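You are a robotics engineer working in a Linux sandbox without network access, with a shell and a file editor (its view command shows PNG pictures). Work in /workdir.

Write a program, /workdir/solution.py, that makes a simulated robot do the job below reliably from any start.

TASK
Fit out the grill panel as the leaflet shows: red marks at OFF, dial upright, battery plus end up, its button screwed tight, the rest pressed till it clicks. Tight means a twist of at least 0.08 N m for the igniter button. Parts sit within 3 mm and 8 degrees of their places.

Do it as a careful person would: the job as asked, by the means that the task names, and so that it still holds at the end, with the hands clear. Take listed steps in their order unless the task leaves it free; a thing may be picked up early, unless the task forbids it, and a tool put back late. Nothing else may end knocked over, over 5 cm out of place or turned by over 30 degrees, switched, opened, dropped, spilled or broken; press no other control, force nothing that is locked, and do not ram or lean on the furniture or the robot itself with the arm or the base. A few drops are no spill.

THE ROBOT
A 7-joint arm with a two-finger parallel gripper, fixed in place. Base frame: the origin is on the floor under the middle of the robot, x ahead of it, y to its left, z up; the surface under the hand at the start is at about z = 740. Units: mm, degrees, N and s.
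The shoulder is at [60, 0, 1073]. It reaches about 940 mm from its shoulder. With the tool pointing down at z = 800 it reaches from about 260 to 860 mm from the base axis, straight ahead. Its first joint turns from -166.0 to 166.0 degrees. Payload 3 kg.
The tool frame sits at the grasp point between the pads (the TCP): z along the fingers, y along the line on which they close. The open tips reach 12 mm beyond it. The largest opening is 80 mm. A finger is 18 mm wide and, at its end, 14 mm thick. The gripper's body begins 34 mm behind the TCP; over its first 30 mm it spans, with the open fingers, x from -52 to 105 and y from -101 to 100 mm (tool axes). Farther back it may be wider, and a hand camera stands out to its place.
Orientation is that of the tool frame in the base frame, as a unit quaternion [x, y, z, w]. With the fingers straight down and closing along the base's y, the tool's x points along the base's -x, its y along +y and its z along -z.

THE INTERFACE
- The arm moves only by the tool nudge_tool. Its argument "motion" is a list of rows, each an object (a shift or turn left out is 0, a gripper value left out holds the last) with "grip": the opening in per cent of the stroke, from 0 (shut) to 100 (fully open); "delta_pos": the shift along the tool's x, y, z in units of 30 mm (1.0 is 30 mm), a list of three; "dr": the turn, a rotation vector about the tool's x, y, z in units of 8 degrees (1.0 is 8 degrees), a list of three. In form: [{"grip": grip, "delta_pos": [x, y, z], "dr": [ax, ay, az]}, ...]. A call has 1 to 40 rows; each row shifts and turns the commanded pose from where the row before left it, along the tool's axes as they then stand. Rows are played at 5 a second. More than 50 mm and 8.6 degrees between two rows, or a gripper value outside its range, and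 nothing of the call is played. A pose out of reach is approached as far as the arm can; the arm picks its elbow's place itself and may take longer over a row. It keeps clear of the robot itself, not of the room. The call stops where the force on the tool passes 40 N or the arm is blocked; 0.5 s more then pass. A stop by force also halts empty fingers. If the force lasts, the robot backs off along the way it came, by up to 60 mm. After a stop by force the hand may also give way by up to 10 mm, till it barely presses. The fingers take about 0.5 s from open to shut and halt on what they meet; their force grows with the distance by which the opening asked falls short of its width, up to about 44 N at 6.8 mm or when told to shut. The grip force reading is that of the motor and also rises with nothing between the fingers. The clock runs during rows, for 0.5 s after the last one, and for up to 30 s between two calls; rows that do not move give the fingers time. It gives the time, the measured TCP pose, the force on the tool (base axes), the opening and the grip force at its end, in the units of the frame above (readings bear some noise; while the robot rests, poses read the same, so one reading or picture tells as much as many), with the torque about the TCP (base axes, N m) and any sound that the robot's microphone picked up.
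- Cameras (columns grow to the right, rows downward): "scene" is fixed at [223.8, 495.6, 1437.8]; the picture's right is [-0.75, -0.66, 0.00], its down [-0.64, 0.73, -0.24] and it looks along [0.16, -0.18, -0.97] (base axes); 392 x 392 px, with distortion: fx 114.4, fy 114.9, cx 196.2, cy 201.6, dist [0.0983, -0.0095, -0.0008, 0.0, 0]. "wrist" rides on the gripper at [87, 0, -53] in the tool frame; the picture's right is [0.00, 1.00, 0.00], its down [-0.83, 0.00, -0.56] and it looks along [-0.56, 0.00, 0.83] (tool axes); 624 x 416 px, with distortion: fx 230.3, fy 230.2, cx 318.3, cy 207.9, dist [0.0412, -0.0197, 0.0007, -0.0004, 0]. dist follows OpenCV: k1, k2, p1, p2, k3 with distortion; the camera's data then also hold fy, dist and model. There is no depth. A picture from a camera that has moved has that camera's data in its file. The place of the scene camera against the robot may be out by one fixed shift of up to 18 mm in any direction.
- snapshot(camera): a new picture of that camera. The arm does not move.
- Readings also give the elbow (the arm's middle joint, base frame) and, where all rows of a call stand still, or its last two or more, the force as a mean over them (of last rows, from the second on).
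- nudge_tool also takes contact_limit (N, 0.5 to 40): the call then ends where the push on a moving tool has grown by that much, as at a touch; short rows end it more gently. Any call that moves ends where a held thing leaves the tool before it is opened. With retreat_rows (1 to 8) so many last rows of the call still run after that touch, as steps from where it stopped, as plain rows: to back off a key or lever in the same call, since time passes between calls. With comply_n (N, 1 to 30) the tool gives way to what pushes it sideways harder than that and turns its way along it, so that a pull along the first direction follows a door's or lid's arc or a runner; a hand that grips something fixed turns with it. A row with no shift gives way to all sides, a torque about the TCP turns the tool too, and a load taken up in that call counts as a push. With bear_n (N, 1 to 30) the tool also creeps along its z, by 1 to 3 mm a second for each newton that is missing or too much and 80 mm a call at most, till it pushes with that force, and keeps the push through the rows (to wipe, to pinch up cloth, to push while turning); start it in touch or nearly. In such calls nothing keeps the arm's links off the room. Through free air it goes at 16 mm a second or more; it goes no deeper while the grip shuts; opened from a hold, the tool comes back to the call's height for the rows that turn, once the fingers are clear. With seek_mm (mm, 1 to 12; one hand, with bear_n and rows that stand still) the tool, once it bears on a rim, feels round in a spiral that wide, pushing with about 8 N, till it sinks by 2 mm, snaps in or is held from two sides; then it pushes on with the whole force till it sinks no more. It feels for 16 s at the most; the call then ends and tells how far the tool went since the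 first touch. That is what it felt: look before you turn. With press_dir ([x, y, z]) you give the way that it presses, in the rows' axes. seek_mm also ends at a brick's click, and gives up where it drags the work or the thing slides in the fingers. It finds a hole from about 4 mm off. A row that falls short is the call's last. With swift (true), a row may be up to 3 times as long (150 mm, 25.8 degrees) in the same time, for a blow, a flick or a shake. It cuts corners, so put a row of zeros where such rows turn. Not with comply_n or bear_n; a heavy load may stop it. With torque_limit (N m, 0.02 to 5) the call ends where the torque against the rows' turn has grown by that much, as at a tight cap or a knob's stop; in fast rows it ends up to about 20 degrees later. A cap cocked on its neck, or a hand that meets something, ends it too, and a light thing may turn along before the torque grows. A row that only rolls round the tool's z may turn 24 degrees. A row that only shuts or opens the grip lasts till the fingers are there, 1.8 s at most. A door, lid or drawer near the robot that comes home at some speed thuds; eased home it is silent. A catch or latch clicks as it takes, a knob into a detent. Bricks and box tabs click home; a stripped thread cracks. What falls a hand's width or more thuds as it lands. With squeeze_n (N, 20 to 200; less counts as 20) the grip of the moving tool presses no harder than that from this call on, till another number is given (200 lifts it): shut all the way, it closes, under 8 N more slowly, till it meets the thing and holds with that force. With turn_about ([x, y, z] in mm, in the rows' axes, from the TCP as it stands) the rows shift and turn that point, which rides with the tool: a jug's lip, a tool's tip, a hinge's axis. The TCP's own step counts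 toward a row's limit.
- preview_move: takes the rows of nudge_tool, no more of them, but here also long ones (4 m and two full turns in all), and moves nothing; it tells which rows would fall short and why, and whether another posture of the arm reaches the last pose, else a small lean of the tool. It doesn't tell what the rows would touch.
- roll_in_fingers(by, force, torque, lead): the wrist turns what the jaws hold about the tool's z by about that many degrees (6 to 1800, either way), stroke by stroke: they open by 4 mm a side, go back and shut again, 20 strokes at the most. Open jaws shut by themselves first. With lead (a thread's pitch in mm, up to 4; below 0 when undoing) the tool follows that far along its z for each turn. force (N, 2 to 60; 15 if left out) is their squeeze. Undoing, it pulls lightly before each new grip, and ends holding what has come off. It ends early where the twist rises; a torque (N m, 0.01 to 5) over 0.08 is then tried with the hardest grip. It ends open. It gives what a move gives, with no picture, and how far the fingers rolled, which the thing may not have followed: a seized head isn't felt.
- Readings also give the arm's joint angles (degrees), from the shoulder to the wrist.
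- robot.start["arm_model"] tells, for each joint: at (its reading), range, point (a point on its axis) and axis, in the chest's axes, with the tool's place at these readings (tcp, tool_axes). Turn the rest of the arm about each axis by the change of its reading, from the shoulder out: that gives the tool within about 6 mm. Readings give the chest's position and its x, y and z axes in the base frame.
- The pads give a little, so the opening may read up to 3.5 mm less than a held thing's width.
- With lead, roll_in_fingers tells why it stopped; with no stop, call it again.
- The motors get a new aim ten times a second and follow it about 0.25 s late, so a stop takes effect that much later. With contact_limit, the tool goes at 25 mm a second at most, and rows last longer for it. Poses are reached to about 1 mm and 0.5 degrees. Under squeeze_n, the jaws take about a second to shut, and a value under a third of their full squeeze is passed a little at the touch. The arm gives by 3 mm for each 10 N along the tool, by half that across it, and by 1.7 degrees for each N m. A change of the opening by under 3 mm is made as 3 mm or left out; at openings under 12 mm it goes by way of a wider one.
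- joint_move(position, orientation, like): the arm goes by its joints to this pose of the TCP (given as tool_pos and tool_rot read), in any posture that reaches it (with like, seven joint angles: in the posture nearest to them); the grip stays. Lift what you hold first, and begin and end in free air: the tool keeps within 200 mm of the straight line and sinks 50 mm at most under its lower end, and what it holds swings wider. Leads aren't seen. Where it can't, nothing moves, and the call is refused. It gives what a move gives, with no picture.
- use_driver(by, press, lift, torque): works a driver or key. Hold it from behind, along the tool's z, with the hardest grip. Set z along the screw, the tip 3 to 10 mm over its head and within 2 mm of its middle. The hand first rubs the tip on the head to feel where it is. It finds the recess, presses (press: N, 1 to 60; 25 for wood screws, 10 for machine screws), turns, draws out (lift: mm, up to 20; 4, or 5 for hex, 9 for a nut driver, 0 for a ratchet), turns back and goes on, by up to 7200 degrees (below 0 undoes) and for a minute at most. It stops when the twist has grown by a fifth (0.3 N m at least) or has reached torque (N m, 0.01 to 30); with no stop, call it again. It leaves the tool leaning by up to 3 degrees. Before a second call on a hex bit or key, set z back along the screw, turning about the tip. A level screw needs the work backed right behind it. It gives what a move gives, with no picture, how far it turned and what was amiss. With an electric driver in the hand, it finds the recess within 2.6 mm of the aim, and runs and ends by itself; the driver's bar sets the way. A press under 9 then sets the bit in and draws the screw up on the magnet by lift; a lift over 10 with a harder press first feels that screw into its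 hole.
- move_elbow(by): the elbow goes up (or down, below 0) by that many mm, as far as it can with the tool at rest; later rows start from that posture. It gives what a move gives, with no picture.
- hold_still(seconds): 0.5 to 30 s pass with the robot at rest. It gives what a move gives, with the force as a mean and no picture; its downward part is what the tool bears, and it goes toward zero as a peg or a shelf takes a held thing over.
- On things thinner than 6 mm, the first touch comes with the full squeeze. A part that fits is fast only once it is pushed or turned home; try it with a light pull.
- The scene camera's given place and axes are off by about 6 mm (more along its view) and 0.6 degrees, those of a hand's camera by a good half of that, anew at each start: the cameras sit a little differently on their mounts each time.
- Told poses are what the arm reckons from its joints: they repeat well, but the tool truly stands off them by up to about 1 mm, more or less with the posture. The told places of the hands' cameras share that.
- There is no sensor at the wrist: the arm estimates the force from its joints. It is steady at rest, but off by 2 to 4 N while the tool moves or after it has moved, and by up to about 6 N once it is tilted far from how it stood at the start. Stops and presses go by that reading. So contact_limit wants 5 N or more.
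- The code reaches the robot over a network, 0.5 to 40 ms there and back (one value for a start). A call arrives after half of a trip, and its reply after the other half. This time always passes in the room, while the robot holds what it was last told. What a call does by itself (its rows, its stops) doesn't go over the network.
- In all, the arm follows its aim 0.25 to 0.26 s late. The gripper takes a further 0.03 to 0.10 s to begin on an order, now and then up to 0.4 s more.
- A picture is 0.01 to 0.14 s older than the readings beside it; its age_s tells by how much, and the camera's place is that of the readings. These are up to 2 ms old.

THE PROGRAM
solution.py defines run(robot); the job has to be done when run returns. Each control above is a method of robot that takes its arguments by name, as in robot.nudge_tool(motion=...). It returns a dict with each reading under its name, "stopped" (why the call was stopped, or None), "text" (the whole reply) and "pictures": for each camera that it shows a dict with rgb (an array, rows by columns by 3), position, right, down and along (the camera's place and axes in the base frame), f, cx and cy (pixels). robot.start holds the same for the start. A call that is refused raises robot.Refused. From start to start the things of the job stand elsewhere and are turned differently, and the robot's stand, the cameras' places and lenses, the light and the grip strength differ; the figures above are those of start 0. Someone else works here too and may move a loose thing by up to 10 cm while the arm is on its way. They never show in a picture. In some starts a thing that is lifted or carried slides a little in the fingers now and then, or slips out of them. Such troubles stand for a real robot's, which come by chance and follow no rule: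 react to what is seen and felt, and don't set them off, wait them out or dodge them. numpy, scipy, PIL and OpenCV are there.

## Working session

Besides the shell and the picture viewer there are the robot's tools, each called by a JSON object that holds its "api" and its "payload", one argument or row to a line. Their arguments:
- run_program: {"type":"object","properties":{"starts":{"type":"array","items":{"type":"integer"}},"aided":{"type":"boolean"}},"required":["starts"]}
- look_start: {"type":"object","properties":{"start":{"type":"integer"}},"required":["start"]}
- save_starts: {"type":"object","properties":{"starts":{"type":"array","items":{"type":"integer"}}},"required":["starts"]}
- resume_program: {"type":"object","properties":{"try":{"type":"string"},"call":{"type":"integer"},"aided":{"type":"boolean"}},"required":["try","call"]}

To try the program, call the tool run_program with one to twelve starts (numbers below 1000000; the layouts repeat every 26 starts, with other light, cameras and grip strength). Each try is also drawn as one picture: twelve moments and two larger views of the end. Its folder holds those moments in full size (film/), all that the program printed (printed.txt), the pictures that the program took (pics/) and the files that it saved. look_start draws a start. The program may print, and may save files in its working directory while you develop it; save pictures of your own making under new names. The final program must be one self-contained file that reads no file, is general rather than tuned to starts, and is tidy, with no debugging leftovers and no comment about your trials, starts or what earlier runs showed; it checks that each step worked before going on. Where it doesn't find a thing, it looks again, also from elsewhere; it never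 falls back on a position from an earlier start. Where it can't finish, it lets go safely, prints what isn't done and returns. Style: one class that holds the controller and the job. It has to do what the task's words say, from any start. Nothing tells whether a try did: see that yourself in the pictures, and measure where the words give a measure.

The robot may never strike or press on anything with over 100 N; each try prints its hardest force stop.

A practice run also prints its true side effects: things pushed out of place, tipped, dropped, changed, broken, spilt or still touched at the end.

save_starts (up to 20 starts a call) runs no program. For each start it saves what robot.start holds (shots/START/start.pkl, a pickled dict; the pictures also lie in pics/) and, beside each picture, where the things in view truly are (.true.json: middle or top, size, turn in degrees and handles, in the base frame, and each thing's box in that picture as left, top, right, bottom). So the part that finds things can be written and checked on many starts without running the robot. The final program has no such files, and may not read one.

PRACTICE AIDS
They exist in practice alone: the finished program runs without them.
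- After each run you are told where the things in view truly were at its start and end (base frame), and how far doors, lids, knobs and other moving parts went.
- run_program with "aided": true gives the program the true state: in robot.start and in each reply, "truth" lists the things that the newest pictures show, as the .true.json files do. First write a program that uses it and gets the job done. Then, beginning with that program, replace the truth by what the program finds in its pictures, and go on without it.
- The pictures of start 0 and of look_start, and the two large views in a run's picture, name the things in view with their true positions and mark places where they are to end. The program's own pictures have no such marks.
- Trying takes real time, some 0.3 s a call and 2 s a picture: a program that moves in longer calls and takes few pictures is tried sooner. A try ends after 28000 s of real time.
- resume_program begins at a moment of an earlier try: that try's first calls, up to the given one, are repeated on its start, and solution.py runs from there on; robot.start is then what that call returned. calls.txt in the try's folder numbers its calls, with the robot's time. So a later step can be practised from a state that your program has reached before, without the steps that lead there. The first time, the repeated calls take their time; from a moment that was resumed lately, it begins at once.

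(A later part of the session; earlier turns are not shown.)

```bash
cd /workdir && cat src/g_job.py; cat dev/dbg.py dev/trace.py
```

```text
    # ------------------------------------------------------------- fitting

    def mounted(self, without=None):
        """The panel and what is fitted to it, as bodies, the lowest first."""
        return [(PANEL, self.panel)] + [(FITTED_SHAPES[part.kind], part.pose) for part in self.fitted if part is not without]

    def measure_held(self, view):
        """Fit the held part's place between the pads, down which it may have slid."""
        kind, held = self.held.kind, view.tool @ self.held.pose
        pads = shift(apply(view.tool, [0, 0, 3])) @ turn(z=heading(view.tool[:3, 1]) - 90)
        spin = 4.0 if len(GRIPS[kind].above_widths) == 1 else 0.3

        def fit(start, side, height, reaches=(7, 4, 2, 1.5)):
            return self.fit_edges([view], SHAPES[kind], lambda x: pads @ twist(x[:6]) @ inv(pads) @ start @ turn(z=x[6]),
                                  np.array([side, 0.3, height, 0.2, 1.0, 0.01, spin]), self.mounted(), reaches=reaches)

        still = fit(held, 0.3, 0.15, (4, 2, 1.5))
        slid = max((fit(shift(0, 0, -slide) @ held, 0.3, 1.5) for slide in (3, 6, 9, 13)), key=lambda seen: seen.share)
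        best = slid if slid.share > still.share + 0.04 else still
        free = fit(best.pose, 2.0, 1.5)
        best = free if free.share > best.share + 0.06 else best
        if best.share < 0.4:
            raise Failure(f"the {kind} hangs askew in the fingers")
        self.held.pose = inv(view.tool) @ best.pose

    def panel_error(self, view):
        """How far the panel stands from where the arm, in this posture, reckons it."""
        hiding = self.mounted()[1:] + [(PANEL[-len(VALVES):], self.panel), (SHAPES[self.held.kind], view.tool @ self.held.pose)]
        seen = self.fit_edges([view], PANEL[:-len(VALVES)], lambda x: shift(x) @ self.panel, np.array([0.2, 0.2, 0.1]),
                              before=hiding, reaches=(3, 1.5))
        return seen.pose @ inv(self.panel)

    def height_over(self, seat):
        return (self.tool @ self.held.pose)[2, 3] - seat[2, 3]

    def lower_into(self, seat, rim, width):
        """Lower the held part, feeling for the way wherever it is stopped; True once the seat has caught it."""
        caught = SEATS[self.held.kind].caught
        depth = 0 if self.held.kind == "battery" else -4
        self.close_in(self.holding_at(seat), UP, (rim + 13, rim + 7, rim + 2.5, depth), 8)
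        for _ in range(3):
            met = self.height_over(seat)
            if met < caught:
                return True
            self.bear(12, seek_mm=width)
            if self.clicked or self.height_over(seat) < caught:
                return True
            if self.height_over(seat) > met - 1.8:
                break
            self.glide(shift(0, 0, depth - self.height_over(seat)) @ self.tool, 2.5, contact_limit=8)
        return False

    def enter(self, plan):
        """Bring the held part into its place, as far as it goes under a light push."""
        kind = self.held.kind
        rim = SEATS[kind].rim - SEATS[kind].left
        hover = shift(0, 0, rim + (32 if kind == "bezel" else 22))
        self.carry(hover @ plan.goal.pose, plan.place.joints)
        for attempt, yaw in enumerate((0, 0, 3, -3)):
            view = self.look()
            self.measure_held(view)
            seat = self.panel_error(view) @ plan.goal.pose @ turn(z=yaw)
            self.glide(hover @ self.holding_at(seat), 8)
            if self.lower_into(seat, rim, 3 + min(attempt, 2)):
                return
            self.move(shift(0, 0, hover[2, 3] - self.height_over(seat)) @ self.tool, 8)
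        self.mishaps.append(plan.place.tool)
        raise Failure(f"the {kind} did not go into its place")

    def press(self, most):
        """Push down, harder and harder, till a click is heard or the hardest push moves nothing."""
        for force in (15, 23, most, most, most):
            before = self.tool[2, 3]
            self.bear(force, 8)
            if self.clicked or force == most and before - self.tool[2, 3] < 0.7:
                break
        self.bear(6)

    def press_with_tips(self, part):
        """Press on top of a part with the finger tips, and note how low it then sits."""
        plan = self.plan_touch(part, [apply(part.pose, [0, 0, HEIGHTS[part.kind]])])
        self.touch(plan)
        self.press(SEATS[part.kind].push)
        part.pose = shift(0, 0, self.tool[2, 3] - plan.tool[2, 3]) @ part.pose
        self.move(shift(0, 0, STANDOFF) @ self.tool)

    def screw(self):
        """Screw the held button down till it is tight, and see that the housing stays home."""
        self.held = None
        self.tighten(1440)
        self.open_to(0)
        self.press(SEATS["button"].push)
        self.tighten(90)

    def tighten(self, by):
        for _ in range(2):
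            stopped = self.call("roll_in_fingers", by=by, force=20, torque=TIGHT, lead=THREAD_PITCH)["stopped"] or ""
            if "twist" in stopped:
                return
            if "nothing" in stopped:
                break
        raise Failure("the button does not come tight")

    def leave_in(self, kind, seat):
        """From now on, reckon with a part in this seat."""
        home = seat.pose @ shift(0, 0, SEATS[kind].home - SEATS[kind].left)
        self.placed = Record(kind=kind, pose=home, home=home, seat=seat, tilt=0, fast=False, presses=0)
        self.fitted.append(self.placed)

    def fit(self, thing, plan):
        """Take a part, put it in its seat and push or screw it home."""
        kind, seat = thing.kind, plan.goal
        in_seat = thing is self.placed and thing.pose[2, 3] - seat.pose[2, 3] < SEATS[kind].caught
        self.grip(thing, plan)
        self.placed, self.clicked = None, False
        if in_seat:
            skew = turn_of(inv(thing.pose) @ seat.pose)[2]
            self.glide(thing.pose @ turn(z=skew) @ inv(thing.pose) @ self.tool, torque_limit=0.6)
        else:
            self.lift()
            self.enter(plan)
        if kind not in ("battery", "button"):
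            self.press(SEATS[kind].push)
        self.leave_in(kind, seat)
        if kind == "button":
            self.screw()
        self.placed.fast = self.clicked or not SEATS[kind].clicks
        self.let_go(plan.place.opening)

    def fit_seated(self, part, views, high, skew=0.0):
        """Fit the pictures of a part in its seat, starting from this height and turn."""
        start, seat = part.home @ shift(0, 0, high) @ turn(z=skew), SEATS[part.kind]
        shape = shape_above(part.kind, seat.hidden - seat.home - high)
        play = np.array([0.2, 0.2, 2, 0.3, 0.3, 8]) if high < 2 else np.array([1, 1, 2, 2, 2, 8])
        seen = self.fit_edges(views, shape, lambda x: start @ twist(x), play, self.mounted(part))
        seen.high = seen.pose[2, 3] - part.home[2, 3]
        seen.skew = turn_of(inv(part.home) @ seen.pose)[2] if len(seat.yaws) < 5 else 0.0
        return seen

    def examine(self, part):
        """How a part sits in its seat; if it does not look right at once, it is measured from two more sides."""
        seen = self.fit_seated(part, [self.look()], 0)
        if seen.share > 0.6 and abs(seen.high) < FLUSH and abs(seen.skew) < STRAIGHT:
            return seen
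        seat = SEATS[part.kind]
        views = self.views_of(apply(part.home, [0, 0, HEIGHTS[part.kind]]), 150)
        if not views:
            return seen
        seen = max((self.fit_seated(part, views, high) for high in np.arange(0, seat.rim - seat.home + 3, 3)),
                   key=lambda other: other.share)
        return max([seen] + [self.fit_seated(part, views, seen.high, skew) for skew in (-16, -8, 8, 16)], key=lambda other: other.share)

    def settle(self, part):
        """See that the part is home and straight, and help it where it is not; True if all is well."""
        seat, seen = SEATS[part.kind], self.examine(part)
        if seen.share < 0.48:
            self.fitted.remove(part)
            self.placed = None
            self.search_for(part)
            raise Failure(f"the {part.kind} is not in its place")
        part.pose = seen.pose
        straight = abs(seen.skew) < STRAIGHT
        if straight and seen.high < (2.5 if part.presses or not seat.clicks else FLUSH) and part.fast:
            part.pose = part.home
            return True
        if straight and seat.clicks and seen.high < seat.caught and part.presses < 2:
            part.presses += 1
            self.press_with_tips(part)
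            part.fast = self.clicked or part.pose[2, 3] - part.home[2, 3] < 0.7 or part.presses == 2
            return False
        plan = self.plan_fitting(part, [part.seat])
        if plan is None:
            raise Failure(f"the {part.kind} does not sit right and cannot be gripped")
        self.unclear.append(middle_of(part))
        self.fit(part, plan)
        return False

    # ------------------------------------------------------------- the job

    def missing(self, kind):
        return COUNTS[kind] - sum(thing.kind == kind for thing in self.things + self.fitted)

    def search_for(self, lost):
        """See where a part has gone: first where it was last, then all over."""
        spot = middle_of(lost)
        self.strays.add(lost.kind)
        self.inspect(np.r_[spot[:2], self.level_under(spot) + 15])
        for looks in SURVEYS:
            if self.missing(lost.kind) > 0:
                self.survey(looks)

    def recover(self, seats):
        """After a mishap: put aside what is held, and follow up a dropped part, which may be in its seat."""
        if self.held is not None:
            self.put_aside()
        if self.dropped is not None:
            dropped, self.dropped = self.dropped, None
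            seat = min(seats, key=lambda seat: gap(seat.pose, dropped.pose)[1])
            if np.linalg.norm((middle_of(dropped) - seat.pose[:3, 3])[:2]) < 15:
                self.leave_in(dropped.kind, seat)
                self.placed.fast = dropped.kind in ("bezel", "battery")
            else:
                self.search_for(dropped)

    def bring(self, thing, seats):
        """Fit a loose part if it lies well for that, else make it lie better."""
        plan = self.plan_fitting(thing, seats)
        if plan is not None:
            self.fit(thing, plan)
            return
        plan = self.plan_staging(thing, seats)
        if plan is None:
            self.drag_free(thing)
        else:
            self.grip(thing, plan)
            self.lift()
            self.set_down(plan)

    def do_step(self, kind, place):
        """Fit one part; gives what stopped that, if anything."""
        seats = [Record(pose=self.panel @ shift(*place, SEATS[kind].left) @ turn(z=yaw), cost=0.0) for yaw in SEATS[kind].yaws]
        troubles = ["it could not be brought home"]
        self.placed, self.dropped, self.dragged_from = None, None, []
        for _ in range(TRIES):
            try:
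                self.recover(seats)
                if self.placed is None:
                    thing = self.find(kind)
                    if thing is None:
                        return "it was not found"
                    self.bring(thing, seats)
                if self.placed is not None and self.settle(self.placed):
                    return None
            except Failure as failure:
                troubles.append(str(failure))
                if troubles.count(troubles[-1]) > 5:
                    break
        return troubles[-1]

    def withdraw(self):
        """End with empty fingers, well clear of the work."""
        try:
            if self.held is not None:
                self.put_aside()
            self.back_off()
        except Failure as failure:
            print(f"Not done: clearing the hand away: {failure}")

    def run(self):
        try:
            self.find_panel()
            self.survey(SURVEYS[0])
        except Failure as failure:
            print(f"Not done: the whole job: {failure}")
            return
        undone = []
        for kind, place in STEPS:
            trouble = "the part under it is not fitted" if place in undone else self.do_step(kind, place)
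            if trouble:
                undone.append(place)
                print(f"Not done: the {kind}: {trouble}")
        self.withdraw()


def run(robot):
    GrillPanelFitter(robot).run()


import pickle as _pickle, builtins as _b
def print(*a,**k):
    k.pop('flush',None)
    with open('log.txt','a') as f: _b.print(*a,file=f)
    m=' '.join(map(str,a))
    if m.startswith(('  !!','Not done','END')): _b.print(m[:110])
VERBOSE=False
_look = GrillPanelFitter.look
def _saving_look(self, camera="wrist"):
    r = self.robot.snapshot(camera=camera)
    p = dict(r["pictures"][camera])
    self._n = getattr(self, "_n", 0) + 1
    p.update(tool_pos=self.reply["tool_pos"], tool_rot=self.reply["tool_rot"], grip_width=self.width, truth=r.get("truth"),
             held=self.held and (self.held.kind,self.held.pose), mount=self.mount_error, panel=self.panel, table_z=self.table_z, joints=self.reply["joint angles"])
    self._truth = r.get("truth")
    _pickle.dump(p, open("v%03d.pkl" % self._n, "wb"))
    if VERBOSE: print("   [pic %d t=%.0f]" % (self._n, self.reply["time"]))
    return self.make_view(p, camera == "wrist")
GrillPanelFitter.look = _saving_look
np.set_printoptions(precision=2, suppress=True, linewidth=160)
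import time, os
_call = GrillPanelFitter.call
NCALL=[0]
def _logging_call(self, name, **a):
    NCALL[0]+=1
    try: r=_call(self,name,**a)
    finally:
        with open('calls.log','a') as f: _b.print(NCALL[0]+getattr(self,'_n',0),name,{k:(len(v) if k=='motion' else v) for k,v in a.items() if k not in('like','orientation','press_dir','position')},self.reply['text'].replace('\n',' | '),file=f)
    for l in r['text'].split('\n'):
        if l.startswith('heard'): print('      <<',l,'>> t=%.1f'%r['time'])
    return r
GrillPanelFitter.call=_logging_call
class _P(_pickle.Pickler):
    def persistent_id(self,o): return 'Record' if o is Record else None
class _U(_pickle.Unpickler):
    def persistent_load(self,k): return Record
def checkpoint(F,name,extra=None):
    d={k:v for k,v in F.__dict__.items() if k not in('robot','reply','_truth')}
    d['reply']={k:v for k,v in F.reply.items() if k not in('pictures','truth')}
    d['extra']=extra
    with open(name+'.ck','wb') as f: _P(f).dump(d)
    name.startswith('step') or print('CHECKPOINT',name,'call',NCALL[0]+getattr(F,'_n',0),'t',F.reply['time'])
def restore(robot,f):
    F=GrillPanelFitter.__new__(GrillPanelFitter); F.__dict__.update(_U(open(f,'rb')).load()); F.robot=robot; F.reply=robot.start; return F

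_travel=GrillPanelFitter.travel
def _ck_travel(self,target,joints=None):
    try: return _travel(self,target,joints)
    except Failure as e:
        'way' in str(e) and checkpoint(self,'travel%d'%NCALL[0],(target,joints)); raise
GrillPanelFitter.travel=_ck_travel


# ---- tracing
def _T(F):
    T=getattr(F,'_truth',None)
    return (T['things'] if isinstance(T,dict) else T) or []
_NAMES={'bezel':'knob bezel','knob':'burner knob','thermometer':'grill thermometer','housing':'igniter housing','button':'igniter button','battery':'igniter battery'}
def terr(F,kind,pose):
    c=apply(pose,[0,0,HEIGHTS[kind]/2]); T=[t for t in _T(F) if t['name']==_NAMES.get(kind,kind)]
    if not T: return ''
    t=min(T,key=lambda t:np.linalg.norm(c-t['centre']))
    per={'housing':90,'red rocker':180,'blue rocker':180,'battery':1,'button':1}.get(kind,360)
    return f"[err {np.round(c-t['centre'],1)} yaw {wrap(heading(pose[:3,0])-t['yaw'],per):.1f} tilt {t['tilt']}]"
def _wrap(name,after,before=None):
    f=getattr(GrillPanelFitter,name)
    def g(self,*a,**k):
        t0=time.time(); b=before(self,*a) if before else None
        r=f(self,*a,**k); self._dt=time.time()-t0; self._b=b
        m=after(self,r,*a)
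        if m: print(m,flush=True)
        return r
    setattr(GrillPanelFitter,name,g)
def _rel(F,seat):
    d=inv(seat)@F.tool@F.held.pose; return f"{np.round(d[:3,3],1)}"
def _lean(t): return round(angle(t[:3,2],-UP))
def _plan(F,r,*a):
    if len(a)>2: return None
    return None if r is None else f"  plan c={r.cost:.1f} lean {_lean(r.pick.tool)}->{_lean(r.place.tool)} open {r.pick.opening:.0f}/{r.place.opening:.0f} to {getattr(r.goal,'tilt','seat')} ({F._dt:.0f}s)"
_wrap('survey',lambda F,r,*a:'survey '+' '.join(f"{t.kind}{t.tilt or ''}" for t in F.things))
_wrap('do_step',lambda F,r,k,p:f"=== {k} {r or 'done'} t={F.reply['time']:.0f} call={NCALL[0]+F._n}",lambda F,k,p:checkpoint(F,'step%d'%STEPS.index((k,p))))
_wrap('find',lambda F,r,k:r and f"  found {k} tilt {r.tilt} r={np.linalg.norm((middle_of(r)-F.shoulder)[:2]):.0f} pic{F._n} {terr(F,k,r.pose)}")
_wrap('plan_fitting',_plan); _wrap('plan_staging',_plan)
_wrap('grip',lambda F,r,th,p:f"  picked w={F.width} {terr(F,th.kind,th.pose)}")
_fe=GrillPanelFitter.fit_edges
def _fe2(self,*a,**k):
    r=_fe(self,*a,**k); self._sh=getattr(self,'_sh',[])[-11:]+[round(float(r.share),2)]; return r
GrillPanelFitter.fit_edges=_fe2
def _mh(F,r,v):
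    d=inv(F._b)@F.held.pose
    return f"  held pic{F._n} {F._sh[-6:]} {np.round(F._b[:3,:3]@d[:3,3],1)} {np.round(turn_of(d),1)} {terr(F,F.held.kind,v.tool@F.held.pose)}"
_wrap('measure_held',_mh,lambda F,*a:F.held.pose.copy())
_wrap('confirm',lambda F,r,th,g:f"  confirm {F._sh[-1]} moved {np.round(middle_of(th)-F._b,1)}",lambda F,th,g:middle_of(th))
_wrap('panel_error',lambda F,r,*a:f"  panel {np.round(r[:3,3],1)}")
def _ci(F,r,tool,way,d,lim):
    if way is UP: return f"  lowered {r} off {np.round((F.tool[:3,3]-tool[:3,3]),1)} F={F.reply['force']}"
    if not r: return f"  approach stopped {np.round((F.tool[:3,3]-tool[:3,3]),1)} F={F.reply['force']}"
_wrap('close_in',_ci)
_wrap('bear',lambda F,r,n,*a:f"    bear{n} moved {np.round(F.tool[:3,3]-F._b,1)} Fz={F.reply['force'][2]} {(F.reply['stopped'] or '')[:50]}",lambda F,*a:F.tool[:3,3])
_wrap('press_with_tips',lambda F,r,th:f"  tips: top high by {th.pose[2,3]-th.home[2,3]:.1f}")
_wrap('tighten',lambda F,r,*a:f"  rolled {F.reply.get('fingers rolled')} z={F.tool[2,3]-F._b:.1f}",lambda F,*a:F.tool[2,3])
_wrap('examine',lambda F,r,th:f"  check pic{F._n} {r.share:.2f} high {r.high:.1f} skew {r.skew:.1f} seat{terr(F,th.kind,th.home)}")
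_FF=[None]
def _finit(self,m):
    Exception.__init__(self,m); F=_FF[0]
    print(f"  !! {m} (pic{getattr(F,'_n',0)} call {NCALL[0]+getattr(F,'_n',0)})")
Failure.__init__=_finit
_wrap('recover',lambda *a:None,lambda F,*a:_FF.__setitem__(0,F))
_wrap('put_aside',lambda F,r:"  put aside")
_wrap('drag_free',lambda F,r,th:f"  dragged {th.kind} moved {np.round(F.tool[:3,3]-F._b,0)}",lambda F,th:middle_of(th))
_wrap('lower_into',lambda F,r,seat,*a:f"  into {r} h={F.height_over(seat):.1f}")
_wrap('run',lambda F,r:f"END t={F.reply['time']:.0f} real={F._dt:.0f}s")
_wrap('skim',lambda F,r,t:None if r else f"  skim failed {np.round(gap(F.tool,t))} {np.round(F.joints)} {(F.reply['stopped'] or '')[:60]}")
```

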